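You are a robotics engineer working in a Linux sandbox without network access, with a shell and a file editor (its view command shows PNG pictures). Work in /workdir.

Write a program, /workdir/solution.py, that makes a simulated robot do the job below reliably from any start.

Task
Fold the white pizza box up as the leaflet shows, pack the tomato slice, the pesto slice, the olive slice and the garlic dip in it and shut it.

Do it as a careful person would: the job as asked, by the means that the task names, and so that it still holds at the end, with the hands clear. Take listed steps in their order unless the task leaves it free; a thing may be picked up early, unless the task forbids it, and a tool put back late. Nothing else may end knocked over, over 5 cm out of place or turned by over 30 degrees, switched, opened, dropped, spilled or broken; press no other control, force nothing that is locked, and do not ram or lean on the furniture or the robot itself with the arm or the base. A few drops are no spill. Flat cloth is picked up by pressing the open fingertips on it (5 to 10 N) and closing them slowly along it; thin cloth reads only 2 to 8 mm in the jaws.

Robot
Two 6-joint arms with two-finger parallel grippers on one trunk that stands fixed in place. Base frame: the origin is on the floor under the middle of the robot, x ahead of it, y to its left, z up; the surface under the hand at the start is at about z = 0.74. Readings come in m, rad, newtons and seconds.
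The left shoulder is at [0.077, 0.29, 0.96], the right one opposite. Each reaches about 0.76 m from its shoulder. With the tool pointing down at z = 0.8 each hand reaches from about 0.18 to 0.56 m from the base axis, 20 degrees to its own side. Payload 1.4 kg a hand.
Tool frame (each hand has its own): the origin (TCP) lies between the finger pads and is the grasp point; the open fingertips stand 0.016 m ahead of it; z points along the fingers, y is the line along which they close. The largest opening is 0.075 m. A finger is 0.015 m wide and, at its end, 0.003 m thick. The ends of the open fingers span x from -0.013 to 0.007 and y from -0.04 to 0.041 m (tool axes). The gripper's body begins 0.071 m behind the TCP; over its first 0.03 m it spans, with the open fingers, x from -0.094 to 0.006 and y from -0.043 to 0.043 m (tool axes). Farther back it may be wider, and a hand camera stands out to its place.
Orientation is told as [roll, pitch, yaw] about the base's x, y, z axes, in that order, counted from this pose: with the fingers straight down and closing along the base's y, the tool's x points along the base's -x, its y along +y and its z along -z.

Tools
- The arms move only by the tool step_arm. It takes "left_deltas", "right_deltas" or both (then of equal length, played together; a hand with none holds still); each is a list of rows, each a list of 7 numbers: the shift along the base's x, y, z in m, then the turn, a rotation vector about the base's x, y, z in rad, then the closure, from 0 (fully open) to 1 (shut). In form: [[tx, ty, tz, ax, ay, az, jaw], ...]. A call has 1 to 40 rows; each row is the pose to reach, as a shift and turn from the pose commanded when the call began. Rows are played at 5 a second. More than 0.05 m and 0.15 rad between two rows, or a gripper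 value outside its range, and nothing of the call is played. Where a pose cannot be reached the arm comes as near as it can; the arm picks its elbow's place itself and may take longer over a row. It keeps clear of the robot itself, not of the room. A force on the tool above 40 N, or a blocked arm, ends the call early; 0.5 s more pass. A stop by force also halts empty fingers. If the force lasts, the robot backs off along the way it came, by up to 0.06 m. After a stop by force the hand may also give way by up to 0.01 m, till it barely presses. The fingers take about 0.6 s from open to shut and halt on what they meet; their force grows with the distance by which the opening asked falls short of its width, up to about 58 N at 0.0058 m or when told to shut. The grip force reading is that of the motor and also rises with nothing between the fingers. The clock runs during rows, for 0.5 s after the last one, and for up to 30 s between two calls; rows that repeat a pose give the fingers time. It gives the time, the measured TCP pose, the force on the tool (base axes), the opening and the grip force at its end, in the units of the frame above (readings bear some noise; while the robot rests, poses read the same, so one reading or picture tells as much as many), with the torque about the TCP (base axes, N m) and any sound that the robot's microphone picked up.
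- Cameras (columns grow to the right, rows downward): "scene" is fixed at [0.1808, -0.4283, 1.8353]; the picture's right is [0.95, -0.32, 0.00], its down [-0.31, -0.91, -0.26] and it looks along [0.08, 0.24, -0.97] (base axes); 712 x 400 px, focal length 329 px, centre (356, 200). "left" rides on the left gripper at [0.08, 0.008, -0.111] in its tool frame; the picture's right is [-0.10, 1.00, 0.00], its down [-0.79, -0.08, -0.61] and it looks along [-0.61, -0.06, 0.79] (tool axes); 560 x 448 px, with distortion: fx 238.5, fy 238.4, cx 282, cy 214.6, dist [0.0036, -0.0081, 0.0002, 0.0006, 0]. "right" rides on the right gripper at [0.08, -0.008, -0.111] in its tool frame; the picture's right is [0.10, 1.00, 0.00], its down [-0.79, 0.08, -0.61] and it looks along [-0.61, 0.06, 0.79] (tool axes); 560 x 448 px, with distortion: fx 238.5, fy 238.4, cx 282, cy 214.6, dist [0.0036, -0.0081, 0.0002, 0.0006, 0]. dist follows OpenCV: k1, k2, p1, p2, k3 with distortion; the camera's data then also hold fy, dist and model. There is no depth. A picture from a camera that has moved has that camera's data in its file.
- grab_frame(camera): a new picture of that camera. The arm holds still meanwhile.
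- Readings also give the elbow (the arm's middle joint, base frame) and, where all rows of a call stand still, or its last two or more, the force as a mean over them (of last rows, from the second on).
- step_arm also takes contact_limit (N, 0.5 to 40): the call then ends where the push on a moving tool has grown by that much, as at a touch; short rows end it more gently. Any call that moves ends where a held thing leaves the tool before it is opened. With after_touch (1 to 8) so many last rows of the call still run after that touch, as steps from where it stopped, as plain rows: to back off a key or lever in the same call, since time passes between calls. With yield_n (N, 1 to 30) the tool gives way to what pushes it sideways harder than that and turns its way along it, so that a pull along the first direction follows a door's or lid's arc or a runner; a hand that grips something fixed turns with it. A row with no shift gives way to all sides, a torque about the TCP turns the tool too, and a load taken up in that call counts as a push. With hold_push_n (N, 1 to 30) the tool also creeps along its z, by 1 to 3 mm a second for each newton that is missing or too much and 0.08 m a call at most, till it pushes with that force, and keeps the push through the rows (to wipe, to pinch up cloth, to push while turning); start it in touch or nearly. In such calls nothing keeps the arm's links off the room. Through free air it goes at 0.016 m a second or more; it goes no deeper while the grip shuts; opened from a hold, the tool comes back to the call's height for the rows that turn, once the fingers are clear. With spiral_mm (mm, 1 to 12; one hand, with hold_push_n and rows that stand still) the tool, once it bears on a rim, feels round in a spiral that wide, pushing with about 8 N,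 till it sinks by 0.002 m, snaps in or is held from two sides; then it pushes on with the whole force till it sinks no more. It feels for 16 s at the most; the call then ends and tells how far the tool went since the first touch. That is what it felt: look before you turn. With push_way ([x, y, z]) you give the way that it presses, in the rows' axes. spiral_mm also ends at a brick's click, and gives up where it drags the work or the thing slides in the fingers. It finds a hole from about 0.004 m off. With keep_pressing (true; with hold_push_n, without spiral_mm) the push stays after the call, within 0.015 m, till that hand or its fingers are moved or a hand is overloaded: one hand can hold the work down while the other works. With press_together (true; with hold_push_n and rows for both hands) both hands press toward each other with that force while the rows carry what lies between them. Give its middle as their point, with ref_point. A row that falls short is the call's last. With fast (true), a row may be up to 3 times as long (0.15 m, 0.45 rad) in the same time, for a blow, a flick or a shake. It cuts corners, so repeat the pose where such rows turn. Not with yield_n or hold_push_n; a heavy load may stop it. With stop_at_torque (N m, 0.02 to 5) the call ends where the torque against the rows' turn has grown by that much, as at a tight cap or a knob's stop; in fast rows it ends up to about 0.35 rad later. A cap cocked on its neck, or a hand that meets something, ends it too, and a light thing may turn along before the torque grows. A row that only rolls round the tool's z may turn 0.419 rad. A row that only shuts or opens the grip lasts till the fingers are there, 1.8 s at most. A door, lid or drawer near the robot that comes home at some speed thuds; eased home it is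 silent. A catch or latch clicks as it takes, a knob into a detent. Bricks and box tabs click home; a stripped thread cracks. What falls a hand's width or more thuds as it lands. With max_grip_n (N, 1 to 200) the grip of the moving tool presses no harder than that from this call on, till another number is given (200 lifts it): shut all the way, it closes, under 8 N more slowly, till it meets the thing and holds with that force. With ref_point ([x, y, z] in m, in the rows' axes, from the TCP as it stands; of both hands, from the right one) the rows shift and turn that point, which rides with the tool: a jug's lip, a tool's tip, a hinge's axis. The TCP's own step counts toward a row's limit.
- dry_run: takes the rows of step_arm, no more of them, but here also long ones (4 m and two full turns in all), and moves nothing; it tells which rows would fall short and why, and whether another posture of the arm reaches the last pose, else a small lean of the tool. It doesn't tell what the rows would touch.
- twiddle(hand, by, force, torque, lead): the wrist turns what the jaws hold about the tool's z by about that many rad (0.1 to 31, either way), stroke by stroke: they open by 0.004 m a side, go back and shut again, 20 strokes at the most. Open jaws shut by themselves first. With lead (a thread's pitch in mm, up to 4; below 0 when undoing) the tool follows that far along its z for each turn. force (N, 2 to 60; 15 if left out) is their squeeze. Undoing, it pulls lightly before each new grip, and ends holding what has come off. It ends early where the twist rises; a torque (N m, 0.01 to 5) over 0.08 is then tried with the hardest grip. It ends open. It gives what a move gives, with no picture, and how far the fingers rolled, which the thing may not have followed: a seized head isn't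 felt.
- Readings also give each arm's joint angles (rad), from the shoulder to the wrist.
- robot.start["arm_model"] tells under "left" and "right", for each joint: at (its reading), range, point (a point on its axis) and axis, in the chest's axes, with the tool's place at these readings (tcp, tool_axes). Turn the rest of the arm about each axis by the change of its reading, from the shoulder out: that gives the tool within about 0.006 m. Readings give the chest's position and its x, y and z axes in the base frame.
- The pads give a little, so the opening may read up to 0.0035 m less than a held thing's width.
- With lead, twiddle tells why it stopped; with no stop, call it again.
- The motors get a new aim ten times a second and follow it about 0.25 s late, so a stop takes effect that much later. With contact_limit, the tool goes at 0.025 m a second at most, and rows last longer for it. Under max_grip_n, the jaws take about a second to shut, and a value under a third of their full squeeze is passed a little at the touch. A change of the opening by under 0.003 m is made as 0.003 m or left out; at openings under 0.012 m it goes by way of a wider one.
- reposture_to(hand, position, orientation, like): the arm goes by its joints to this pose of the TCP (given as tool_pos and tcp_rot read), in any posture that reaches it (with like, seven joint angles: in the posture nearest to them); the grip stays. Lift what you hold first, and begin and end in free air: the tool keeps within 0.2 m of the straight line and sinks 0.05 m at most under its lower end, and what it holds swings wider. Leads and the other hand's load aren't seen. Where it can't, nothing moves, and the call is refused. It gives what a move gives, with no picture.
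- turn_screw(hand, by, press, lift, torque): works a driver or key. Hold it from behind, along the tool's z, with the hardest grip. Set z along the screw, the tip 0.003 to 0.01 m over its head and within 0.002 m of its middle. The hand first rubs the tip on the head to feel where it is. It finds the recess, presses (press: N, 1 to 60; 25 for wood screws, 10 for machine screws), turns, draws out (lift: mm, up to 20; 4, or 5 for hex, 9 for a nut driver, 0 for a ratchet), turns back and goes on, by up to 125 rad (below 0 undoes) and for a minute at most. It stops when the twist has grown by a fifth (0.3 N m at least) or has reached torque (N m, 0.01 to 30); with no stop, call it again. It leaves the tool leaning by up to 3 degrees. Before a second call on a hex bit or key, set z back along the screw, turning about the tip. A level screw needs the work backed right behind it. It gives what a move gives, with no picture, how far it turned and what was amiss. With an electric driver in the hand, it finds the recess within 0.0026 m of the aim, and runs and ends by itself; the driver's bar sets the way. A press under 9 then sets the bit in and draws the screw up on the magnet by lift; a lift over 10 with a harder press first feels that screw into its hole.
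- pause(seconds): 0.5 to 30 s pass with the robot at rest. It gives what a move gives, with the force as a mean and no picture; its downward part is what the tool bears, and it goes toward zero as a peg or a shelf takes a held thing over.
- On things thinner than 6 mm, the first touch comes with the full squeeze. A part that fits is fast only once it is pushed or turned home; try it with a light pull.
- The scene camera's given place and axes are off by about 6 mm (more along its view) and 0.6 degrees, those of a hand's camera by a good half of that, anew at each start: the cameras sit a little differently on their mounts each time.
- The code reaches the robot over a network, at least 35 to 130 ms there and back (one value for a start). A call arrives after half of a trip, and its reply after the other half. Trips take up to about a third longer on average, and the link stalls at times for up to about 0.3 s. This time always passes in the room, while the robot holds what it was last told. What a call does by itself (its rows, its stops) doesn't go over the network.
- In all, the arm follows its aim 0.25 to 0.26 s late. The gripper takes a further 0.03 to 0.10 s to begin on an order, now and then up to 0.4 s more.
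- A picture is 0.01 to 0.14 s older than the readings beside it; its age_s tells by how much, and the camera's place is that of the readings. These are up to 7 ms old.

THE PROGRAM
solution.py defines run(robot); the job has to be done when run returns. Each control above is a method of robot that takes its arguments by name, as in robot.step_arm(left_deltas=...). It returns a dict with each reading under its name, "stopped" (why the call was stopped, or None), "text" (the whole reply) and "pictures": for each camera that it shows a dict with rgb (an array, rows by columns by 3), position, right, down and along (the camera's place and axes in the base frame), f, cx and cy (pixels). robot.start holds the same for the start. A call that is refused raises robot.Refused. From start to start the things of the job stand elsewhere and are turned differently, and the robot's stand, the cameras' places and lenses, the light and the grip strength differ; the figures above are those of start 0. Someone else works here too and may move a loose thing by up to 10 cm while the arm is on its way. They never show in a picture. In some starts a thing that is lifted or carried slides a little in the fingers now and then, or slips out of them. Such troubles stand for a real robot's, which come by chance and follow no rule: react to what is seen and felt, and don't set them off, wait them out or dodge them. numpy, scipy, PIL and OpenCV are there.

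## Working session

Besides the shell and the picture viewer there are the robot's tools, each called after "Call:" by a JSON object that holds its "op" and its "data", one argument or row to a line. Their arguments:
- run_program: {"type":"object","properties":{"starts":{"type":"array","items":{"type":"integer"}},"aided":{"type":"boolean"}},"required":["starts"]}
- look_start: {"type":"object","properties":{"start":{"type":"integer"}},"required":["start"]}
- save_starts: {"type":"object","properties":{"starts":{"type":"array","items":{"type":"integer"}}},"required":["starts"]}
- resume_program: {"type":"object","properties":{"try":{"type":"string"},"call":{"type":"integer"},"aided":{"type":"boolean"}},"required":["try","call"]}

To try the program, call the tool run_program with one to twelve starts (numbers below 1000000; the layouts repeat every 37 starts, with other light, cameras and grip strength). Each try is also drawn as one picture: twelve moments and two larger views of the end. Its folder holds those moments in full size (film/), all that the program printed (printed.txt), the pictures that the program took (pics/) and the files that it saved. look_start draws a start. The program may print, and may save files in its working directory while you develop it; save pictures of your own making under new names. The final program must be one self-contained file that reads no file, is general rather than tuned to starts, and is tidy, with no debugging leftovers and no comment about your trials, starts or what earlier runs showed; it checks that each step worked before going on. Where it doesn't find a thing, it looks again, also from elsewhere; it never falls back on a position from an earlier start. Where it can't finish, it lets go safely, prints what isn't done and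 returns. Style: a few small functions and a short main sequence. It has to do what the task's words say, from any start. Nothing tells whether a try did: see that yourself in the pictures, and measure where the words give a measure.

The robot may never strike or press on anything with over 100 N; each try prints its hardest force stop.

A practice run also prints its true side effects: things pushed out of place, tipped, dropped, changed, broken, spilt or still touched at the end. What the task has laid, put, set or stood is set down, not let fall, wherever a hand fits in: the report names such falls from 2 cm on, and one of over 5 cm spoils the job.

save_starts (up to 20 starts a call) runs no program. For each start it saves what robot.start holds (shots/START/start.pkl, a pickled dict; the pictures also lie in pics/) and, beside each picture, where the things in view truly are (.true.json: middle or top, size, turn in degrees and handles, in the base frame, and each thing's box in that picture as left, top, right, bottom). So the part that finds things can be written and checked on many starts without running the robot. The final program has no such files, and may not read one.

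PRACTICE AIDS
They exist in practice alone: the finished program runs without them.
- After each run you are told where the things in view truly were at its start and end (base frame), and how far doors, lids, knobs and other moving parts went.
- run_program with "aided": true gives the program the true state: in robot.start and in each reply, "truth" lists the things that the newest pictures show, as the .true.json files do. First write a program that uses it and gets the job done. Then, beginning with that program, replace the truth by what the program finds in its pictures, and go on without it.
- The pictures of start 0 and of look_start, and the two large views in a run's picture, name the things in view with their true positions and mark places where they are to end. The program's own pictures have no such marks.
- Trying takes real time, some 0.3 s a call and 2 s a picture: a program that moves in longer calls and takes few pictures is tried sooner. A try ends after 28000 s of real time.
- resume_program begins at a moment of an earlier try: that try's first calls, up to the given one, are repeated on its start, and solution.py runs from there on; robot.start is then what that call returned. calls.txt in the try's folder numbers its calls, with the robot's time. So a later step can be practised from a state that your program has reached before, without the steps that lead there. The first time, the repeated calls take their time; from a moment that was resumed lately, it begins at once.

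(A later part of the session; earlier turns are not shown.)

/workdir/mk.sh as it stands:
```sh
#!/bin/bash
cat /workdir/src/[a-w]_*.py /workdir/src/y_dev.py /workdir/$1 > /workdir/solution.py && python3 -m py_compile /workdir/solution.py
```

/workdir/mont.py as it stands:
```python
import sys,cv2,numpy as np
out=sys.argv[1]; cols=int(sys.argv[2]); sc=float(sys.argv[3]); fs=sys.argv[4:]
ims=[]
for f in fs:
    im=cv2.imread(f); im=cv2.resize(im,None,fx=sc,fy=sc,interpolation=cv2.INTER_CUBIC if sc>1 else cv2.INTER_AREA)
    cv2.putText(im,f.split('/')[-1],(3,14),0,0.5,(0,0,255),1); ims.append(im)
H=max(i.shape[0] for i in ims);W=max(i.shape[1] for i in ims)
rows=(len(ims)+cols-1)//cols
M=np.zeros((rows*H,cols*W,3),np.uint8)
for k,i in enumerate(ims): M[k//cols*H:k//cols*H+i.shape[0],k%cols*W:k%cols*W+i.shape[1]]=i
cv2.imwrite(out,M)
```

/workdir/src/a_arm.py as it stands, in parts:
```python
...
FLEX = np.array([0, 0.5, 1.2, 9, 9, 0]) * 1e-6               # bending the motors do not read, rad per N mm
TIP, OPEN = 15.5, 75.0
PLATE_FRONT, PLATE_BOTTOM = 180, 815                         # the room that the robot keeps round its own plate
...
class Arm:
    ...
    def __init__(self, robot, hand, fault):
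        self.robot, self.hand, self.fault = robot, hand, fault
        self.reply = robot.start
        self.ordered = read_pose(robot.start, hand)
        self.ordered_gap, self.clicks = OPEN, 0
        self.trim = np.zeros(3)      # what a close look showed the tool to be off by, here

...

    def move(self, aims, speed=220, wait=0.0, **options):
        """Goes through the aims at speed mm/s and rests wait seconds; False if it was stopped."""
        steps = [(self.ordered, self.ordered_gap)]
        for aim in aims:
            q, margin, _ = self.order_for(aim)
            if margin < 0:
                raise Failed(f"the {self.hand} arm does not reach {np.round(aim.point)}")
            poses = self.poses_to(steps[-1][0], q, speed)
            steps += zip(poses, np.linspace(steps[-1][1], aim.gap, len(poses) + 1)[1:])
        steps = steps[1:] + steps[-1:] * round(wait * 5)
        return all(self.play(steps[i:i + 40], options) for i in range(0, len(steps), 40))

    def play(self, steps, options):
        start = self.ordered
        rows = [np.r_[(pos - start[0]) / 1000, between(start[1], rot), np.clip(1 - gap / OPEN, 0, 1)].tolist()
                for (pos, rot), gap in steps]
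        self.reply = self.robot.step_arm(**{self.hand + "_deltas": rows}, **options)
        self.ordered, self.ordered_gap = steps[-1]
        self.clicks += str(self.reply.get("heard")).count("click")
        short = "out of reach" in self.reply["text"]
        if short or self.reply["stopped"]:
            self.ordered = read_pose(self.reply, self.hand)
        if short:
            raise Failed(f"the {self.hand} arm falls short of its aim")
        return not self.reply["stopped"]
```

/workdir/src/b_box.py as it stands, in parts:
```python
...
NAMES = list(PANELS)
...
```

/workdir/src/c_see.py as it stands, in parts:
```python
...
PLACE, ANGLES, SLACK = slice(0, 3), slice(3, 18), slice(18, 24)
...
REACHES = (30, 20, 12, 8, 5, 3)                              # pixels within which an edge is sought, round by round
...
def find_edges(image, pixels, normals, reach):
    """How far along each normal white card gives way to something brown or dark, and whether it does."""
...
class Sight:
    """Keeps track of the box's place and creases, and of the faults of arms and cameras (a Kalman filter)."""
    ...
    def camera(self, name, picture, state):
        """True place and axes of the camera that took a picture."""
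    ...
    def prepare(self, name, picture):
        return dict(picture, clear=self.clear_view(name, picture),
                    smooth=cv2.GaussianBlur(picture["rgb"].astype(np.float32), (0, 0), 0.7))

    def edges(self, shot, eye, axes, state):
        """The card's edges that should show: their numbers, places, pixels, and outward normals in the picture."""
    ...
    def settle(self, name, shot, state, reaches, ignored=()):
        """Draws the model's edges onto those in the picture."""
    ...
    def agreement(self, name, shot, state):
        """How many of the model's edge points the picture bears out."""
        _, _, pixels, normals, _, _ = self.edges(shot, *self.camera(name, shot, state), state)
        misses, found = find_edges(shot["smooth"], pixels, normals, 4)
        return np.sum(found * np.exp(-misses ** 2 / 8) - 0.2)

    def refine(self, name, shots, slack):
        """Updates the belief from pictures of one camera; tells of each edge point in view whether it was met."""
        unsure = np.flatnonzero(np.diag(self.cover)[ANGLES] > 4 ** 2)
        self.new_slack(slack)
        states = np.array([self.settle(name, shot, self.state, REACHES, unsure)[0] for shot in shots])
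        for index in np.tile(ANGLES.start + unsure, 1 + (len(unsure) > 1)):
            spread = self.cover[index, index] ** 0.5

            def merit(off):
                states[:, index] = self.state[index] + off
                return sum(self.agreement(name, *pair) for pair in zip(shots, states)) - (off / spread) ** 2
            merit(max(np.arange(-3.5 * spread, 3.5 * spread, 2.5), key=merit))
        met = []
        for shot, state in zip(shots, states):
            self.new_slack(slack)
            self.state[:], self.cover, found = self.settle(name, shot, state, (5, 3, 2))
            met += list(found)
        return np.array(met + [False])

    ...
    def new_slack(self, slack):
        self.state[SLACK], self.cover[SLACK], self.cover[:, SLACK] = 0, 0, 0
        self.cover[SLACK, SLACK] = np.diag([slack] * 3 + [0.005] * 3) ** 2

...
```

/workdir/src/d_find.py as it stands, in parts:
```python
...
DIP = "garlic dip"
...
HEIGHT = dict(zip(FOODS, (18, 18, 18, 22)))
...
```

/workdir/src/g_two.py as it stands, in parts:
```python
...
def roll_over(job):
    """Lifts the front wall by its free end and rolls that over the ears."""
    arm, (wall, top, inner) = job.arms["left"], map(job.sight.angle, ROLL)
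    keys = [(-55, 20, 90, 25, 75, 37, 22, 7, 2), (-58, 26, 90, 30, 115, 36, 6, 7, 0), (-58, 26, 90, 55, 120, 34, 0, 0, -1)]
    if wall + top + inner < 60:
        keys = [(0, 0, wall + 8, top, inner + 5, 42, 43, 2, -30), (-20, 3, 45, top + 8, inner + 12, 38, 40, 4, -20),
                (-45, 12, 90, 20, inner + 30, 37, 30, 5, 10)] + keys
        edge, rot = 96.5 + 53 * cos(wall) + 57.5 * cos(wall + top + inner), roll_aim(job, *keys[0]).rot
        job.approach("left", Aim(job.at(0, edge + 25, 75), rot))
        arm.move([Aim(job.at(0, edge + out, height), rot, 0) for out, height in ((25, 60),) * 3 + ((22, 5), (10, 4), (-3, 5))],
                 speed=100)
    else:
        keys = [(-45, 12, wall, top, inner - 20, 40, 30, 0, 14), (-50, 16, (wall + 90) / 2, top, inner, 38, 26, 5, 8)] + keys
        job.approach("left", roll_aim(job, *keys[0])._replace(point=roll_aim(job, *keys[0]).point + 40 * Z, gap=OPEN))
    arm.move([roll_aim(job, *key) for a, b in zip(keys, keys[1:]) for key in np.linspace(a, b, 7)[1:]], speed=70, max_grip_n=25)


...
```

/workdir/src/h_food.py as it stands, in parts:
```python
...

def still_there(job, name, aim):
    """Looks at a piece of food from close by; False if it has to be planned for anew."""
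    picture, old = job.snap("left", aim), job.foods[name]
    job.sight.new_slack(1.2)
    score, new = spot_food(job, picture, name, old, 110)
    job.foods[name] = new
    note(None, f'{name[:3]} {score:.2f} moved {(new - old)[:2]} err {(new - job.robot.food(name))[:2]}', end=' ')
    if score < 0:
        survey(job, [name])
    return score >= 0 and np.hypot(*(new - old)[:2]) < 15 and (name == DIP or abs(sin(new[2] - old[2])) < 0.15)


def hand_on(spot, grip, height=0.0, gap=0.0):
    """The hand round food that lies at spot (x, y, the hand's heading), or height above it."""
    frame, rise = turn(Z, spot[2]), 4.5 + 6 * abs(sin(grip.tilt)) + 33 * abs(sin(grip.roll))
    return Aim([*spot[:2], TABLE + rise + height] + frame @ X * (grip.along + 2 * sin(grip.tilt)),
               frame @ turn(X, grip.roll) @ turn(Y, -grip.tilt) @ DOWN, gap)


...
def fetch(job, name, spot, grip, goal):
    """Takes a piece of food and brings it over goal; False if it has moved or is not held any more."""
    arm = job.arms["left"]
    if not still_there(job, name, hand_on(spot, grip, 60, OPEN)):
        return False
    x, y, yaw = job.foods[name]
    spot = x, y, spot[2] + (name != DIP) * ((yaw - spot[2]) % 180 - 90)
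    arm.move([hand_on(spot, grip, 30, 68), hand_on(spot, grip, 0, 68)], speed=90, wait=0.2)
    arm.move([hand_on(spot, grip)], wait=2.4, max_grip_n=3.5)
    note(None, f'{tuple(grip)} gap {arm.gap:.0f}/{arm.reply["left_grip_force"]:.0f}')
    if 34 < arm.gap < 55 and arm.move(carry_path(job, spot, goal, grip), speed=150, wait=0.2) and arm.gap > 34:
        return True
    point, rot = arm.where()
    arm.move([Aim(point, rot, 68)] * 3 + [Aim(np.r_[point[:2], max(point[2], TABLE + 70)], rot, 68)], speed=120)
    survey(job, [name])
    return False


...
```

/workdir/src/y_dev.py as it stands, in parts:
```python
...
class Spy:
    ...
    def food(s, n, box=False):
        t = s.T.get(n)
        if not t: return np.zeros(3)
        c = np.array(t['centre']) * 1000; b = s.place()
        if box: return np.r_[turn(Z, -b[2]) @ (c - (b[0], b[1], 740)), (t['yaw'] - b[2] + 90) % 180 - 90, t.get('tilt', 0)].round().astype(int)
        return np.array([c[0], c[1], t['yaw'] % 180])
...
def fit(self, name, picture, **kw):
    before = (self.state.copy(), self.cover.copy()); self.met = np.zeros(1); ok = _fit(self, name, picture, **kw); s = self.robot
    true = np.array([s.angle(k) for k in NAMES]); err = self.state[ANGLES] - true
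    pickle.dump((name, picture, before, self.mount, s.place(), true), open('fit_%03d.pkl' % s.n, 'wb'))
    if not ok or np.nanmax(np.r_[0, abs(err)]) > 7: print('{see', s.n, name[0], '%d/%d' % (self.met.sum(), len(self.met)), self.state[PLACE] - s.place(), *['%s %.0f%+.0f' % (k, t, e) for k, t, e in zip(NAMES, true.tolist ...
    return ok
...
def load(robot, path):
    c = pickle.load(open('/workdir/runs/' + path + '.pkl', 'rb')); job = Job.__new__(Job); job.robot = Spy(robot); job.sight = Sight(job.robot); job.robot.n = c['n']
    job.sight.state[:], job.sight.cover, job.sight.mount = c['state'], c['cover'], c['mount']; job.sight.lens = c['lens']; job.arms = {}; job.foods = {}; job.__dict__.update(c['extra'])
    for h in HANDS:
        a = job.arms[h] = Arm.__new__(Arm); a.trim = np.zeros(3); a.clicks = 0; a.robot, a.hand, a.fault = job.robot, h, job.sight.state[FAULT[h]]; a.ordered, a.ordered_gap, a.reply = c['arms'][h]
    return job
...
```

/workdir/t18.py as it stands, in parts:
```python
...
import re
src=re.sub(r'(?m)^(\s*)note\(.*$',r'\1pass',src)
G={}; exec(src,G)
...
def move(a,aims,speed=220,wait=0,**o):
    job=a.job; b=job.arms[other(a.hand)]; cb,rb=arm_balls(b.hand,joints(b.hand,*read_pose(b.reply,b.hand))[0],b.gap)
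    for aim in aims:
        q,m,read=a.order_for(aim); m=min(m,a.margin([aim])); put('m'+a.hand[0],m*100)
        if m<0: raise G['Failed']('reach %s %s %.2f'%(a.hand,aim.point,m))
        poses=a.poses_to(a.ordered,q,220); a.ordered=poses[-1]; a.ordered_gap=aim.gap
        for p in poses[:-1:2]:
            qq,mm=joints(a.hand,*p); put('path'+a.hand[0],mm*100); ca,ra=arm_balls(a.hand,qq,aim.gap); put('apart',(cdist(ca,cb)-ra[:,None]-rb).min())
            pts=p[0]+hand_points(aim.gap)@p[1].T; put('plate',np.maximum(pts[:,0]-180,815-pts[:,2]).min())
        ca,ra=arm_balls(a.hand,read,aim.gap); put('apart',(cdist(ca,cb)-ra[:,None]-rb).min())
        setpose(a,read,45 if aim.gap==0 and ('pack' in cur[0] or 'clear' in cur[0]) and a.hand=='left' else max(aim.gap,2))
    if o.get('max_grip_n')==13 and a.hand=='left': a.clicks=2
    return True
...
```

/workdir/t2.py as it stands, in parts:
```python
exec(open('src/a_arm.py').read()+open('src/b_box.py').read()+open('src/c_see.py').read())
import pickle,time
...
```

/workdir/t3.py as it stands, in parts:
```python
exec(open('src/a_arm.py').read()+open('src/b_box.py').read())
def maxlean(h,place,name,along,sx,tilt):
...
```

```bash
cd /workdir; ls runs/065_start0/pics/*.png | sed -n 12,24p | tr '\n' ' '; python3 mont.py v/m.png 3 0.9 runs/065_start0/pics/{037,040,044}_left.png; grep -i -n 'broken\|dent' -r runs/065_start0/*.txt | cut -c1-300 | head; ls runs/065_start0
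```

```text
runs/065_start0/pics/028_left.png runs/065_start0/pics/030_left.png runs/065_start0/pics/034_left.png runs/065_start0/pics/037_left.png runs/065_start0/pics/040_left.png runs/065_start0/pics/044_left.png runs/065_start0/pics/047_left.png runs/065_start0/pics/050_left.png runs/065_start0/pics/053_left.png runs/065_start0/pics/055_left.png runs/065_start0/pics/062_left.png runs/065_start0/pics/064_left.png runs/065_start0/pics/079_left.png calls.txt
ck_clear.pkl
ck_creasefarsid.pkl
ck_creasenearsi.pkl
ck_creasewallto.pkl
ck_fold_front_earfar.pkl
ck_fold_front_earnear.pkl
film
film.png
fit_004.pkl
fit_008.pkl
fit_010.pkl
fit_013.pkl
fit_016.pkl
fit_018.pkl
fit_021.pkl
fit_023.pkl
fit_025.pkl
fit_027.pkl
fit_029.pkl
fit_071.pkl
fit_080.pkl
fit_082.pkl
fit_094.pkl
fit_096.pkl
fit_107.pkl
fit_109.pkl
fit_119.pkl
fit_121.pkl
fit_131.pkl
fit_133.pkl
fit_144.pkl
fit_146.pkl
fit_154.pkl
fit_156.pkl
fit_167.pkl
fit_169.pkl
fit_180.pkl
fit_182.pkl
fit_193.pkl
fit_195.pkl
fit_206.pkl
fit_208.pkl
fit_219.pkl
fit_221.pkl
fit_228.pkl
fit_231.pkl
fit_242.pkl
fit_245.pkl
fit_255.pkl
fit_257.pkl
fit_260.pkl
fit_270.pkl
fit_272.pkl
fit_275.pkl
fit_284.pkl
fit_286.pkl
fit_293.pkl
fit_295.pkl
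fit_300.pkl
fit_329.pkl
fit_334.pkl
fit_336.pkl
fit_343.pkl
fit_345.pkl
fit_350.pkl
fit_377.pkl
fit_382.pkl
fit_384.pkl
fit_389.pkl
fit_417.pkl
fit_422.pkl
fit_424.pkl
fit_429.pkl
fit_456.pkl
pics
printed.txt
solution.py
```

View /workdir/v/m.png

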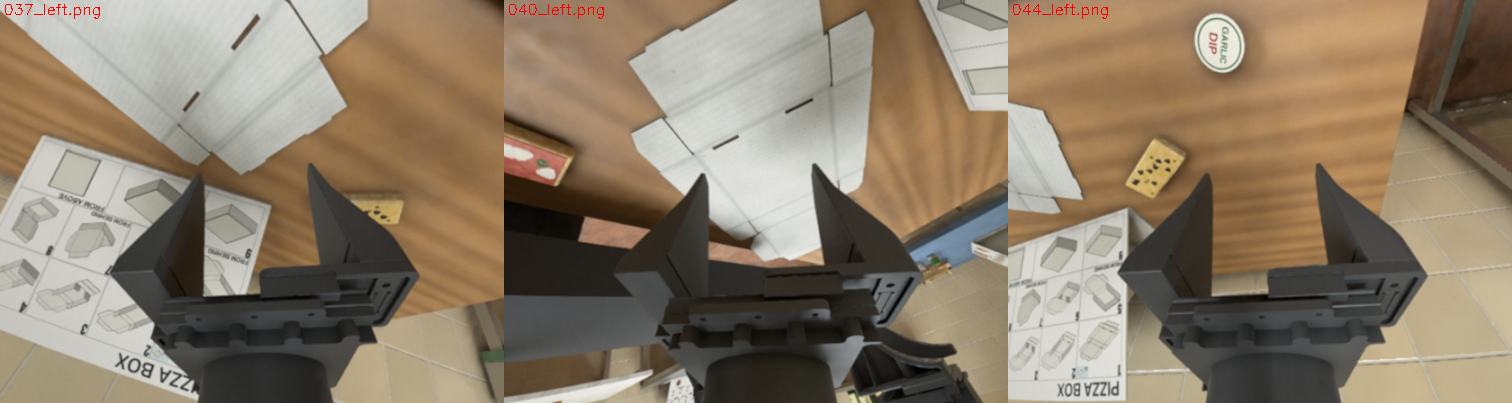

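```bash
cd /workdir; python3 mont.py v/m.png 3 0.9 runs/065_start0/pics/{047,050,053,055,062,064}_left.png; for n in 047 050 053 055 062 064; do python3 -c "
import json;d=json.load(open('runs/065_start0/pics/${n}_left.json'));print({k:d[k] for k in d if k in('position','time','age_s')})"; done; sed -n 51,70p runs/065_start0/calls.txt | tr '\n' ';'
```

```text
{'position': [0.3174, 0.0286, 1.0308], 'age_s': 0.024}
{'position': [0.426, 0.196, 1.0087], 'age_s': 0.023}
{'position': [0.2704, 0.1354, 1.0499], 'age_s': 0.042}
{'position': [0.4253, 0.1643, 0.9092], 'age_s': 0.03}
{'position': [0.3825, 0.133, 1.0286], 'age_s': 0.023}
{'position': [0.3761, 0.1632, 0.9082], 'age_s': 0.02}
51 127.4 s step_arm;52 128.5 s step_arm;53 130.7 s step_arm;54 131.9 s step_arm;55 136.8 s step_arm;56 142.4 s step_arm;57 144.5 s step_arm;58 144.6 s grab_frame;59 149.5 s step_arm;60 149.6 s grab_frame;61 151.3 s step_arm;62 155.7 s step_arm;63 160.0 s step_arm;64 161.2 s step_arm;65 162.4 s step_arm;66 164.5 s step_arm;67 165.7 s step_arm;68 171.5 s step_arm;69 173.3 s step_arm;70 174.3 s step_arm;
```

View /workdir/v/m.png

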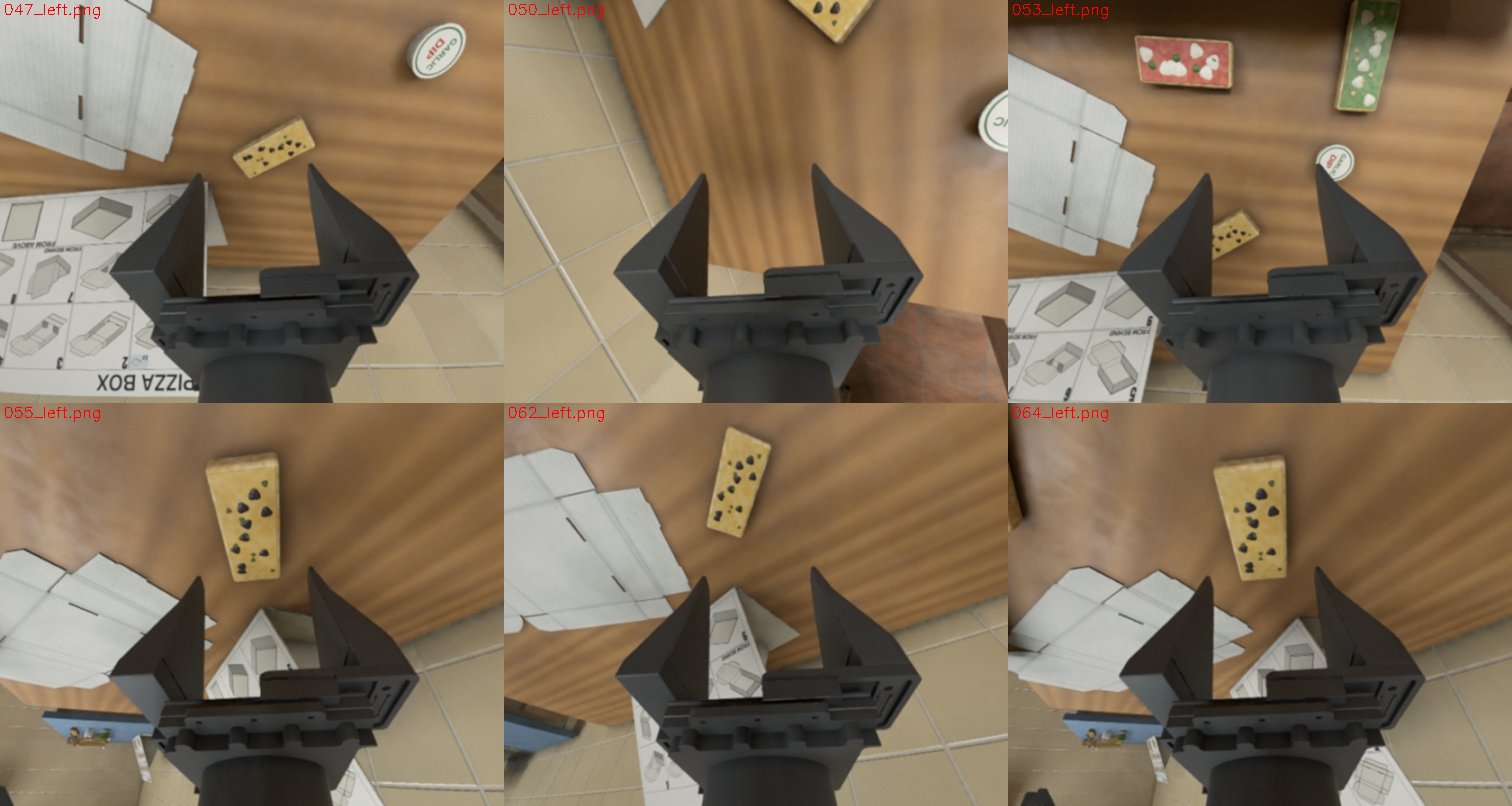

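```bash
cd /workdir; cat > x2.py <<'E'
def run(robot):
    r = Spy(robot)
    for i in range(11):
        r.grab_frame(camera='left')
        print(i, r.last.get('time'), np.multiply(r.last['left_tool_pos'], 1000), r.food('olive slice'), r.T['olive slice']['centre'][2], r.last['left_force'])
        r.step_arm(left_deltas=[[0, 0, -0.006, 0, 0, 0, 0.09]])
    print('=' * 2600)
E
./mk.sh x2.py
```

```text
(no output)
```

Call:
{"op": "resume_program", "data": {
  "try": "065_start0",
  "call": 39,
  "aided": true
}}

```text
start 0: the program ran to its end; ended at 112 s after 22 calls; force stops 0; side effects: none; picture: runs/066_start0/film.png
truly, at the start (base frame, m): white pizza box middle [0.356, -0.254, 0.741], turned 155.0 degrees; tomato slice middle [0.229, 0.033, 0.749], turned -2.0 degrees; white pizza box inside top [0.355, -0.255, 0.743], turned 155.0 degrees; pesto slice middle [0.22, 0.25, 0.749], turned 89.0 degrees; olive slice middle [0.483, 0.071, 0.749], turned -144.0 degrees; garlic dip middle [0.345, 0.232, 0.751], turned -24.0 degrees; white pizza box right front ear middle [0.3, -0.093, 0.741], turned to -0.0 degrees (shut 90.0, open 0.0); white pizza box right side middle [0.249, -0.205, 0.741], turned to 0.0 degrees (shut 90.0, open 0.0); white pizza box front wall middle [0.407, -0.142, 0.741], turned to -0.0 degrees (shut 90.0, open 0.0); white pizza box wall top middle [0.42, -0.115, 0.741], turned to -0.0 degrees (shut 90.0, open 0.0); white pizza box inner wall middle [0.432, -0.088, 0.741], turned to -0.0 degrees (shut 90.0, open 0.0); white pizza box right back ear middle [0.197, -0.316, 0.741], turned to 0.0 degrees (shut 90.0, open 0.0); white pizza box back wall middle [0.304, -0.366, 0.741], turned to -0.0 degrees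 (shut 90.0, open 0.0); white pizza box left front ear middle [0.514, -0.192, 0.741], turned to -0.0 degrees (shut 90.0, open 0.0); white pizza box left side middle [0.463, -0.303, 0.741], turned to 0.0 degrees (shut 90.0, open 0.0); white pizza box left back ear middle [0.412, -0.415, 0.741], turned to 0.0 degrees (shut 90.0, open 0.0)
truly, at the end (base frame, m): white pizza box middle [0.356, -0.254, 0.741], turned 155.0 degrees; tomato slice middle [0.229, 0.033, 0.749], turned -2.0 degrees; white pizza box inside top [0.355, -0.255, 0.743], turned 155.0 degrees; pesto slice middle [0.22, 0.25, 0.749], turned 89.0 degrees; olive slice middle [0.388, 0.077, 0.749], turned -148.0 degrees; garlic dip middle [0.345, 0.232, 0.751], turned -24.0 degrees; white pizza box inner wall middle [0.432, -0.088, 0.741], turned to -0.0 degrees (shut 90.0, open 0.0); white pizza box wall top middle [0.42, -0.115, 0.741], turned to -0.0 degrees (shut 90.0, open 0.0); white pizza box back wall middle [0.304, -0.366, 0.741], turned to -0.0 degrees (shut 90.0, open 0.0); white pizza box front wall middle [0.407, -0.142, 0.741], turned to -0.0 degrees (shut 90.0, open 0.0); white pizza box lid middle [0.255, -0.473, 0.741], turned to 0.0 degrees (shut 90.0, open 0.0); white pizza box right front ear middle [0.3, -0.093, 0.741], turned to -0.0 degrees (shut 90.0, open 0.0); white pizza box left back ear middle [0.412, -0.415, 0.741], turned to 0.0 degrees (shut 90.0, open 0.0); white pizza box right back ear middle [0.197, -0.316, 0.741], turned to 0.0 degrees (shut 90.0, open 0.0); white pizza box left lid wing middle [0.352, -0.521, 0.741], turned to 0.0 degrees (shut 90.0, open 0.0); white pizza box right lid wing middle [0.156, -0.431, 0.741], turned to 0.0 degrees (shut 90.0, open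 0.0)
truly, parts that move: white pizza box right front ear turns from 90 (shut) to 0 (open) degrees: -0 at the start, -0 to -0 on the way, -0 at the end; white pizza box right side turns from 90 (shut) to 0 (open) degrees: 0 at the start, 0 to 0 on the way, 0 at the end; white pizza box front wall turns from 90 (shut) to 0 (open) degrees: -0 at the start, -0 to -0 on the way, -0 at the end; white pizza box wall top turns from 90 (shut) to 0 (open) degrees: -0 at the start, -0 to -0 on the way, -0 at the end; white pizza box inner wall turns from 90 (shut) to 0 (open) degrees: -0 at the start, -0 to -0 on the way, -0 at the end; white pizza box right back ear turns from 90 (shut) to 0 (open) degrees: 0 at the start, 0 to 0 on the way, 0 at the end; white pizza box back wall turns from 90 (shut) to 0 (open) degrees: -0 at the start, -0 to -0 on the way, -0 at the end; white pizza box left front ear turns from 90 (shut) to 0 (open) degrees: -0 at the start, -0 to -0 on the way, -0 at the end
=================================================================================================================================================================================================================================================================================================================================================================================================================================================================================================================================================================================================================================================================================================================================================================================================================================================================================================================================================================================================================================================================================================================================================================================================================================================================================================================================================================================================================================================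==================================================================================================================================================================================================================================================================================================================================================================================================================================================================================================================================================================================================================================================================================================================================================================================================================================================================================================================================================================================================================================================================================================================================================
```

```bash
cd /workdir; grep -v '^=====' runs/066*/printed.txt | cut -c1-200
```

```text
0 102.2 [480.7  71.1 824.6] [483.  71.  36.] 0.749 [-2.2, 1.4, 0.2]
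1 103.5 [481.1  71.4 818.4] [483.  71.  36.] 0.749 [0.5, 0.3, 0.4]
2 104.3 [479.9  71.5 812.6] [456.  73.  35.] 0.749 [-1.6, 0.9, 0.0]
3 105.2 [480.   70.7 806.5] [388.  77.  32.] 0.749 [-0.4, -0.3, 0.8]
4 106.0 [480.1  70.8 800.8] [388.  77.  32.] 0.749 [-0.4, -0.2, 0.4]
5 106.9 [480.8  69.7 794.7] [388.  77.  32.] 0.749 [0.1, 0.4, 0.3]
6 107.7 [480.7  69.9 789.3] [388.  77.  32.] 0.749 [-0.5, -0.4, 0.6]
7 108.6 [481.   70.4 782.4] [388.  77.  32.] 0.749 [0.0, 0.3, 0.9]
8 109.4 [480.4  69.8 776.2] [388.  77.  32.] 0.749 [2.7, -0.8, -0.4]
9 110.2 [480.3  70.1 770.6] [388.  77.  32.] 0.749 [-0.5, 0.2, 0.7]
10 111.1 [480.3  69.8 764.1] [388.  77.  32.] 0.749 [-0.6, 0.3, 1.1]
```

```bash
cd /workdir; cat > ed.py <<'E'
def sub(f,a,b,n=1):
    f='/workdir/src/'+f; s=open(f).read(); assert s.count(a)>=1,(f,a); assert n==0 or s.count(a)==n,(f,a,s.count(a)); open(f,'w').write(s.replace(a,b))
E
python3 - <<'E'
from ed import sub
import re,glob
sub('a_arm.py','''    def move(self, aims, speed=220, wait=0.0, **options):
        """Goes through the aims at speed mm/s and rests wait seconds; False if it was stopped."""
''','''    def move(self, aims, speed=220, wait=0.0, grip=None):
        """Goes through the aims at speed mm/s and rests wait seconds; False if it was stopped.

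        A limit on the grip's force lasts till the fingers have been opened.
        """
        self.grip = grip or (self.grip if self.ordered_gap < 30 else FULL_GRIP)
''')
sub('a_arm.py','self.play(steps[i:i + 40], options)','self.play(steps[i:i + 40])')
sub('a_arm.py','def play(self, steps, options)','def play(self, steps)')
sub('a_arm.py','rows}, **options)','rows}, max_grip_n=self.grip)')
sub('a_arm.py','TIP, OPEN = 15.5, 75.0','TIP, OPEN, FULL_GRIP = 15.5, 75.0, 200')
sub('a_arm.py','self.ordered_gap, self.clicks = OPEN, 0','self.ordered_gap, self.grip, self.clicks = OPEN, FULL_GRIP, 0')
for f in ('f_fold.py','g_two.py','h_food.py'): sub(f,'max_grip_n=','grip=',0)
sub('y_dev.py','a.clicks = 0;','a.clicks = 0; a.grip = 200;')
sub('c_see.py','''            def merit(off):
                states[:, index] = self.state[index] + off
                return sum(self.agreement(name, *pair) for pair in zip(shots, states)) - (off / spread) ** 2
            merit(max(np.arange(-3.5 * spread, 3.5 * spread, 2.5), key=merit))
''','''            def merit(angle):
                states[:, index] = angle
                surprise = min(((angle - self.state[index]) / spread) ** 2, 9)
                return sum(self.agreement(name, *pair) for pair in zip(shots, states)) - surprise
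            merit(max(np.arange(-10, 121, 2.5), key=merit))
''')
sub('h_food.py','''def still_there(job, name, aim):
    """Looks at a piece of food from close by; False if it has to be planned for anew."""''','''def still_there(job, name, aim, within):
    """Looks at a piece of food from close by; False if it has to be planned for anew."""''')
sub('h_food.py','np.hypot(*(new - old)[:2]) < 15','np.hypot(*(new - old)[:2]) < within')
sub('h_food.py','''    if not still_there(job, name, hand_on(spot, grip, 60, OPEN)):
        return False
    x, y, yaw = job.foods[name]
    spot = x, y, spot[2] + (name != DIP) * ((yaw - spot[2]) % 180 - 90)
    arm.move([hand_on(spot, grip, 30, 68), hand_on(spot, grip, 0, 68)], speed=90, wait=0.2)
''','''    for height, within in ((60, 15), (HEIGHT[name] + 5, 7)):
        if not still_there(job, name, hand_on(spot, grip, height, OPEN), within):
            return False
        x, y, yaw = job.foods[name]
        spot = x, y, spot[2] + (name != DIP) * ((yaw - spot[2]) % 180 - 90)
    arm.move([hand_on(spot, grip, HEIGHT[name] + 3, 68), hand_on(spot, grip, 0, 68)], speed=60, wait=0.2)
''')
E
cat t17.py; cat t7.py | head -30; sed -i "s/o.get('max_grip_n')/o.get('grip')/" t18.py; ./mk.sh x0.py
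```

```text
from t7 import *
import sys,time
np.set_printoptions(precision=0,suppress=True,linewidth=170)
rng=np.random.default_rng(0)
fs=[f for r in sys.argv[1:] for f in sorted(glob.glob(f'runs/{r}_*/fit_*.pkl'))]
for f in fs:
    name,pics,before,mount,place,true=pickle.load(open(f,'rb'))
    row=f[5:8]+f[-8:-4]+' '+name[:1]+str(len(pics))
    for d in (0,25,60,95):
        S=Sight(None); S.mount=mount; S.state[:],S.cover=before[0].copy(),before[1].copy(); a=rng.uniform(0,360)
        S.state[:2]+=d*np.array([cos(a),sin(a)]); t0=time.time()
        n,m=S.fit(name,pics,slack=4 if len(pics)==1 else 1.2)
        row+=' | %3d %.2f e%3.0f'%(len(n),m.mean(),np.hypot(*(S.state[:2]-place[:2])))
    print(row,'%.1fs'%(time.time()-t0))
import glob,pickle
exec(''.join(open(f).read() for f in sorted(glob.glob('src/[a-w]_*.py'))))
def fake(place,**ang):
    job=Job.__new__(Job); job.sight=Sight(None); job.arms={}
    for h in HANDS:
        a=job.arms[h]=Arm.__new__(Arm); a.hand,a.fault,a.trim=h,job.sight.state[FAULT[h]],np.zeros(3)
    job.sight.state[PLACE]=place
    for k,v in ang.items(): job.sight.state[3+NAMES.index(k.replace('_',' '))]=v
    return job
if __name__=='__main__':
  for name,lean in (('near side',57),('far side',57),('near wing',40),('far wing',40),('flap',40),('wall top',44)):
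    print(name)
    for yaw in (-15,0,15):
      row=''
      for y in (-100,-160,-220):
        for x in (345,365,385,405):
            job=fake((x,y,yaw)); best=-9
            for along in ((-25,0,20) if 'wing' in name else (-50,0,50)):
                for sense in (1,-1):
                    for tilt in range(-30,31,15):
                        aim=pinch_aims(job,name,(along,sense,tilt)); a=[aim(0,0,30,0),aim(0,lean,3,0)]
                        m=job.arms['right'].margin(a)
                        if m>best and job.room([aim(0,0,30,40),aim(0,lean,3,20)],NAMES)>5: best=m
            row+='%5.2f '%max(best,-1)
        row+='| '
      print('%4d'%yaw,row)
```

```bash
cd /workdir; cat > t19.py <<'E'
import glob,pickle,re,sys,time
src=re.sub(r'(?m)^(\s*)note\(.*$',r'\1pass',''.join(open(f).read() for f in sorted(glob.glob('src/[a-w]_*.py'))))
exec(src)
np.set_printoptions(precision=0,suppress=True,linewidth=170)
fs=[f for r in sys.argv[1:] for f in sorted(glob.glob(f'runs/{r}/fit_*.pkl'))]
n=0;T=0
for f in fs:
    name,pics,before,mount,place,true=pickle.load(open(f,'rb'))
    u=np.flatnonzero(np.diag(before[1])[3:18]>16)
    if not len(u) or len(before[0])!=66 or not isinstance(pics,list): continue
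    S=Sight(None); S.mount=mount; S.state[:],S.cover=before[0].copy(),before[1].copy(); t0=time.time()
    ok=S.fit(name,pics,slack=4 if len(pics)==1 else 1.2); n+=1; T=max(T,time.time()-t0)
    e=S.state[3+u]-true[u]
    if not ok or np.nanmax(np.r_[0,abs(e)])>6 or np.nanmax(np.r_[0,abs(before[0][3+u]-true[u])])>28: print(f[5:-4],name[0],len(pics),ok,[NAMES[i] for i in u],'prior',before[0][3+u],'true',true[u],'err',e,'%.0fs'%(time.time()-t0))
print(n,'fits',T)
E
(python3 t19.py '065_start3' '065_start0' > /tmp/a.txt &  python3 t19.py '065_start12' '05[0-9]_*' '06[0-4]_*' > /tmp/b.txt; wait); cat /tmp/a.txt /tmp/b.txt
```

```text
065_start3/fit_249 r 2 True ['far front ear'] prior [88.] true [30.] err [63.] 1s
065_start3/fit_266 r 2 True ['near front ear'] prior [88.] true [28.] err [64.] 1s
065_start3/fit_302 r 2 True ['front wall', 'wall top', 'inner wall'] prior [55. 28. 72.] true [ 0.  2. 22.] err [49. 14. 38.] 4s
065_start3/fit_307 r 2 True ['wall top', 'inner wall'] prior [16. 60.] true [ 2. 22.] err [14. 38.] 2s
065_start3/fit_309 r 1 True ['wall top', 'inner wall'] prior [16. 60.] true [ 2. nan] err [14. nan] 3s
065_start3/fit_314 l 1 True ['wall top', 'inner wall'] prior [16. 60.] true [ 2. 22.] err [14. 39.] 3s
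065_start3/fit_341 r 2 True ['front wall', 'wall top', 'inner wall'] prior [55. 28. 72.] true [-0.  2. 22.] err [50. 14. 38.] 5s
065_start3/fit_346 r 2 True ['wall top', 'inner wall'] prior [16. 60.] true [ 2. 22.] err [14. 37.] 5s
065_start3/fit_348 r 1 True ['wall top', 'inner wall'] prior [16. 59.] true [ 2. nan] err [14. nan] 1s
065_start3/fit_353 l 1 True ['wall top', 'inner wall'] prior [16. 60.] true [ 2. 22.] err [14. 38.] 2s
065_start3/fit_380 r 2 True ['front wall', 'wall top', 'inner wall'] prior [55. 28. 72.] true [-0.  2. 22.] err [50. 14. 38.] 3s
065_start3/fit_385 r 2 True ['wall top', 'inner wall'] prior [16. 60.] true [ 2. 22.] err [14. 38.] 4s
065_start3/fit_387 r 1 True ['wall top', 'inner wall'] prior [16. 60.] true [ 2. nan] err [14. nan] 2s
065_start3/fit_392 l 1 True ['wall top', 'inner wall'] prior [16. 60.] true [ 2. 22.] err [14. 38.] 3s
065_start3/fit_419 r 2 True ['front wall', 'wall top', 'inner wall'] prior [55. 28. 72.] true [-0.  2. 22.] err [46. 15. 39.] 5s
065_start0/fit_131 r 2 True ['far side'] prior [86.] true [48.] err [3.] 12s
065_start0/fit_270 r 2 True ['far front ear'] prior [88.] true [27.] err [66.] 1s
065_start0/fit_329 r 2 True ['front wall', 'wall top', 'inner wall'] prior [55. 28. 72.] true [-0.  6. 10.] err [-14.   5.  52.] 4s
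065_start0/fit_334 r 2 True ['front wall', 'wall top', 'inner wall'] prior [48. 19. 63.] true [-0.  6. 10.] err [47. 13. 54.] 4s
065_start0/fit_336 r 1 True ['wall top', 'inner wall'] prior [19. 63.] true [ 6. 10.] err [13. 53.] 1s
065_start0/fit_345 r 1 True ['wall top', 'inner wall'] prior [19. 63.] true [ 6. nan] err [13. nan] 1s
065_start0/fit_350 l 1 True ['wall top', 'inner wall'] prior [19. 63.] true [ 6. 10.] err [13. 52.] 1s
065_start0/fit_377 r 2 True ['front wall', 'wall top', 'inner wall'] prior [55. 28. 72.] true [-0.  6. 10.] err [-14.   5.  52.] 3s
065_start0/fit_382 r 2 True ['wall top', 'inner wall'] prior [20. 64.] true [ 6. 10.] err [13. 54.] 2s
065_start0/fit_384 r 1 True ['wall top', 'inner wall'] prior [19. 64.] true [ 6. nan] err [13. nan] 1s
065_start0/fit_389 l 1 True ['wall top', 'inner wall'] prior [19. 64.] true [ 6. 10.] err [13. 53.] 1s
065_start0/fit_417 r 2 True ['front wall', 'wall top', 'inner wall'] prior [55. 28. 72.] true [-0.  6. 10.] err [-13.   5.  51.] 3s
065_start0/fit_422 r 2 True ['wall top', 'inner wall'] prior [30. 75.] true [ 6. 10.] err [24. 65.] 2s
065_start0/fit_424 r 1 True ['wall top', 'inner wall'] prior [30. 75.] true [ 6. nan] err [24. nan] 1s
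065_start0/fit_429 l 1 True ['wall top', 'inner wall'] prior [31. 76.] true [ 6. 10.] err [25. 65.] 1s
065_start0/fit_456 r 2 True ['front wall', 'wall top', 'inner wall'] prior [55. 28. 72.] true [-0.  6. 10.] err [-14.   5.  52.] 3s
61 fits 12.464205026626587
065_start12/fit_318 r 2 True ['far front ear'] prior [88.] true [25.] err [68.] 1s
065_start12/fit_369 r 2 True ['front wall', 'wall top', 'inner wall'] prior [55. 28. 72.] true [ 0.  6. 13.] err [-10.  -2.  42.] 21s
065_start12/fit_374 r 2 True ['front wall', 'wall top', 'inner wall'] prior [46. 20. 64.] true [ 0.  6. 13.] err [46. 13. 51.] 4s
065_start12/fit_376 r 1 True ['wall top', 'inner wall'] prior [19. 64.] true [ 6. nan] err [13. nan] 2s
065_start12/fit_381 l 1 True ['wall top', 'inner wall'] prior [20. 64.] true [ 6. 13.] err [13. 51.] 2s
065_start12/fit_408 r 2 True ['front wall', 'wall top', 'inner wall'] prior [55. 28. 72.] true [-0.  6. 13.] err [53. 26. 63.] 23s
065_start12/fit_413 r 2 True ['front wall', 'wall top', 'inner wall'] prior [46. 19. 63.] true [-0.  6. nan] err [48. 12. nan] 6s
065_start12/fit_415 r 1 True ['wall top', 'inner wall'] prior [19. 63.] true [ 6. nan] err [13. nan] 2s
065_start12/fit_420 l 1 True ['wall top', 'inner wall'] prior [19. 63.] true [ 6. 13.] err [13. 50.] 3s
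065_start12/fit_447 r 2 True ['front wall', 'wall top', 'inner wall'] prior [55. 28. 72.] true [-0.  6. 13.] err [-12.   6.  51.] 4s
065_start12/fit_452 r 2 True ['front wall', 'wall top', 'inner wall'] prior [45. 20. 63.] true [-0.  6. 13.] err [46. 13. 50.] 4s
065_start12/fit_454 r 1 True ['wall top', 'inner wall'] prior [19. 63.] true [ 6. nan] err [13. nan] 1s
065_start12/fit_459 l 1 True ['wall top', 'inner wall'] prior [20. 63.] true [ 6. 13.] err [13. 50.] 2s
065_start12/fit_486 r 2 True ['front wall', 'wall top', 'inner wall'] prior [55. 28. 72.] true [-0.  6. 13.] err [-12.   6.  50.] 3s
33 fits 23.38723087310791
```

```bash
cd /workdir; cat > t20.py <<'E'
import glob,pickle,re,sys,time
src=re.sub(r'(?m)^(\s*)note\(.*$',r'\1pass',''.join(open(f).read() for f in sorted(glob.glob('src/[a-w]_*.py'))))
exec(src)
np.set_printoptions(precision=0,suppress=True,linewidth=200)
rows=[]
for f in sys.argv[1:]:
    name,pics,before,mount,place,true=pickle.load(open('runs/'+f+'.pkl','rb'))
    u=np.flatnonzero(np.diag(before[1])[3:18]>16)
    S=Sight(None); S.mount=mount; S.state[:],S.cover=before[0].copy(),before[1].copy()
    shots=[S.prepare(name,p) for p in pics]; S.new_slack(1.2)
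    states=np.array([S.settle(name,sh,S.state,REACHES,u)[0] for sh in shots])
    ims=[]
    for sh,st in zip(shots,states):
        for tr in (0,1):
            st=st.copy()
            if tr: st[3+u]=np.nan_to_num(true[u])
            _,_,px,nr,_,_=S.edges(sh,*S.camera(name,sh,st),st); m,fo=find_edges(sh['smooth'],px,nr,4)
            im=cv2.resize(sh['rgb'][...,::-1].copy(),None,fx=2,fy=2,interpolation=cv2.INTER_CUBIC)
            for p,k,mm in zip(px,fo,m): cv2.circle(im,tuple(np.int32(p*2+0.5)),1,(0,200,0) if k and abs(mm)<2 else (0,0,255),-1)
            ims.append(cv2.resize(im[:620],None,fx=.7,fy=.7,interpolation=cv2.INTER_AREA)); print(tr,round(S.agreement(name,sh,st)),end=' | ')
    print()
    for i in u:
        st=states.copy(); out=[]
        for a in range(-10,121,5):
            st[:,3+i]=a; out.append(sum(S.agreement(name,*p) for p in zip(shots,st)))
        print(NAMES[i],true[i],np.array(out)-min(out))
    rows+=[np.hstack(ims[k:k+2]) for k in range(0,len(ims),2)]
cv2.imwrite('v/m.png',np.vstack(rows))
E
python3 t20.py 065_start3/fit_249
```

```text
0 75 | 1 84 | 0 80 | 1 88 | 
far front ear 30.1 [ 7.  7.  9. 11. 15. 17. 22. 26. 27. 24. 19. 16. 14. 12. 11. 10.  9.  8.  9.  9. 13.  8.  5.  0.  2. 10. 12.]
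```

View /workdir/v/m.png

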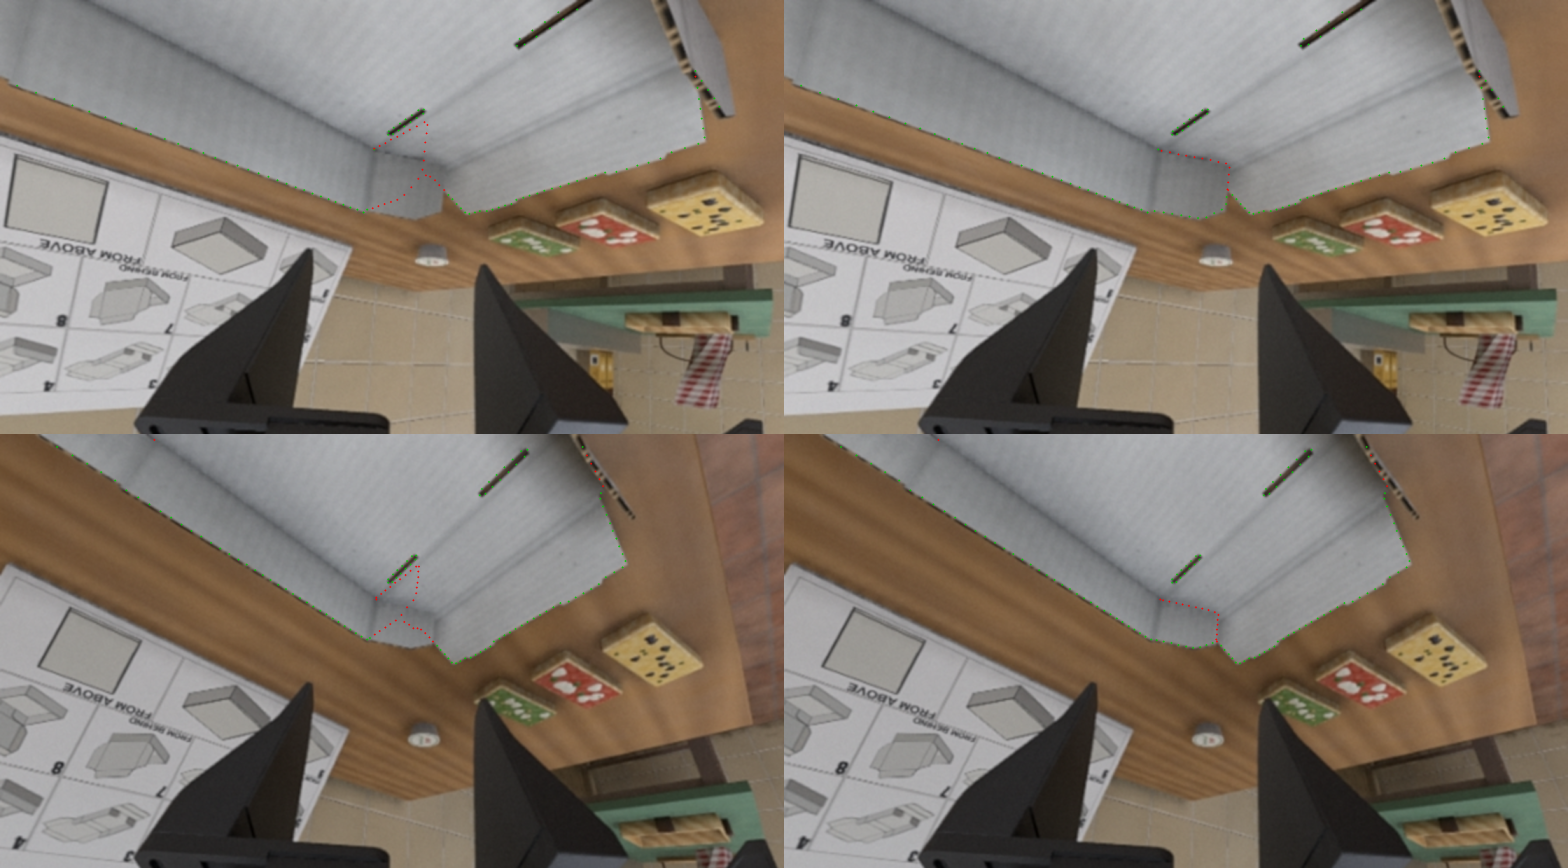

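```bash
cd /workdir; python3 - <<'E'
from ed import sub
sub('c_see.py','''        met = []
        for shot, state in zip(shots, states):''','''        self.state[ANGLES][unsure], met = states[0, ANGLES][unsure], []
        for shot, state in zip(shots, states):''')
E
sed -i 's/if not len(u) or/if not len(u) or len(pics)==1 or ("wall top" in [NAMES[i] for i in u] and before[0][4]!=55) or/' t19.py
(python3 t19.py '065_start3' '065_start0' > /tmp/a.txt &  python3 t19.py '065_start12' '0[45][0-9]_*' '06[0-4]_*' > /tmp/b.txt; wait); cat /tmp/a.txt /tmp/b.txt
```

```text
065_start3/fit_249 r 2 True ['far front ear'] prior [88.] true [30.] err [-0.] 2s
065_start3/fit_266 r 2 True ['near front ear'] prior [88.] true [28.] err [0.] 1s
065_start3/fit_302 r 2 True ['front wall', 'wall top', 'inner wall'] prior [55. 28. 72.] true [ 0.  2. 22.] err [48.  7. 47.] 4s
065_start3/fit_341 r 2 True ['front wall', 'wall top', 'inner wall'] prior [55. 28. 72.] true [-0.  2. 22.] err [46.  5. 50.] 4s
065_start3/fit_380 r 2 True ['front wall', 'wall top', 'inner wall'] prior [55. 28. 72.] true [-0.  2. 22.] err [51.  3. 48.] 4s
065_start3/fit_419 r 2 True ['front wall', 'wall top', 'inner wall'] prior [55. 28. 72.] true [-0.  2. 22.] err [51.  2. 49.] 5s
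065_start0/fit_131 r 2 True ['far side'] prior [86.] true [48.] err [3.] 13s
065_start0/fit_270 r 2 True ['far front ear'] prior [88.] true [27.] err [-1.] 1s
065_start0/fit_329 r 2 True ['front wall', 'wall top', 'inner wall'] prior [55. 28. 72.] true [-0.  6. 10.] err [ -2.  23. -21.] 3s
065_start0/fit_377 r 2 True ['front wall', 'wall top', 'inner wall'] prior [55. 28. 72.] true [-0.  6. 10.] err [ -0.  19. -21.] 3s
065_start0/fit_417 r 2 True ['front wall', 'wall top', 'inner wall'] prior [55. 28. 72.] true [-0.  6. 10.] err [ -1.  20. -20.] 3s
065_start0/fit_456 r 2 True ['front wall', 'wall top', 'inner wall'] prior [55. 28. 72.] true [-0.  6. 10.] err [ -0.  19. -21.] 3s
36 fits 12.762368440628052
065_start12/fit_318 r 2 True ['far front ear'] prior [88.] true [25.] err [-0.] 1s
065_start12/fit_369 r 2 True ['front wall', 'wall top', 'inner wall'] prior [55. 28. 72.] true [ 0.  6. 13.] err [ -1.  20. -21.] 19s
065_start12/fit_408 r 2 True ['front wall', 'wall top', 'inner wall'] prior [55. 28. 72.] true [-0.  6. 13.] err [ 4. 18. 59.] 4s
065_start12/fit_447 r 2 True ['front wall', 'wall top', 'inner wall'] prior [55. 28. 72.] true [-0.  6. 13.] err [ -0.  19. -20.] 5s
065_start12/fit_486 r 2 True ['front wall', 'wall top', 'inner wall'] prior [55. 28. 72.] true [-0.  6. 13.] err [ -1.  19. -20.] 5s
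21 fits 18.83419370651245
```

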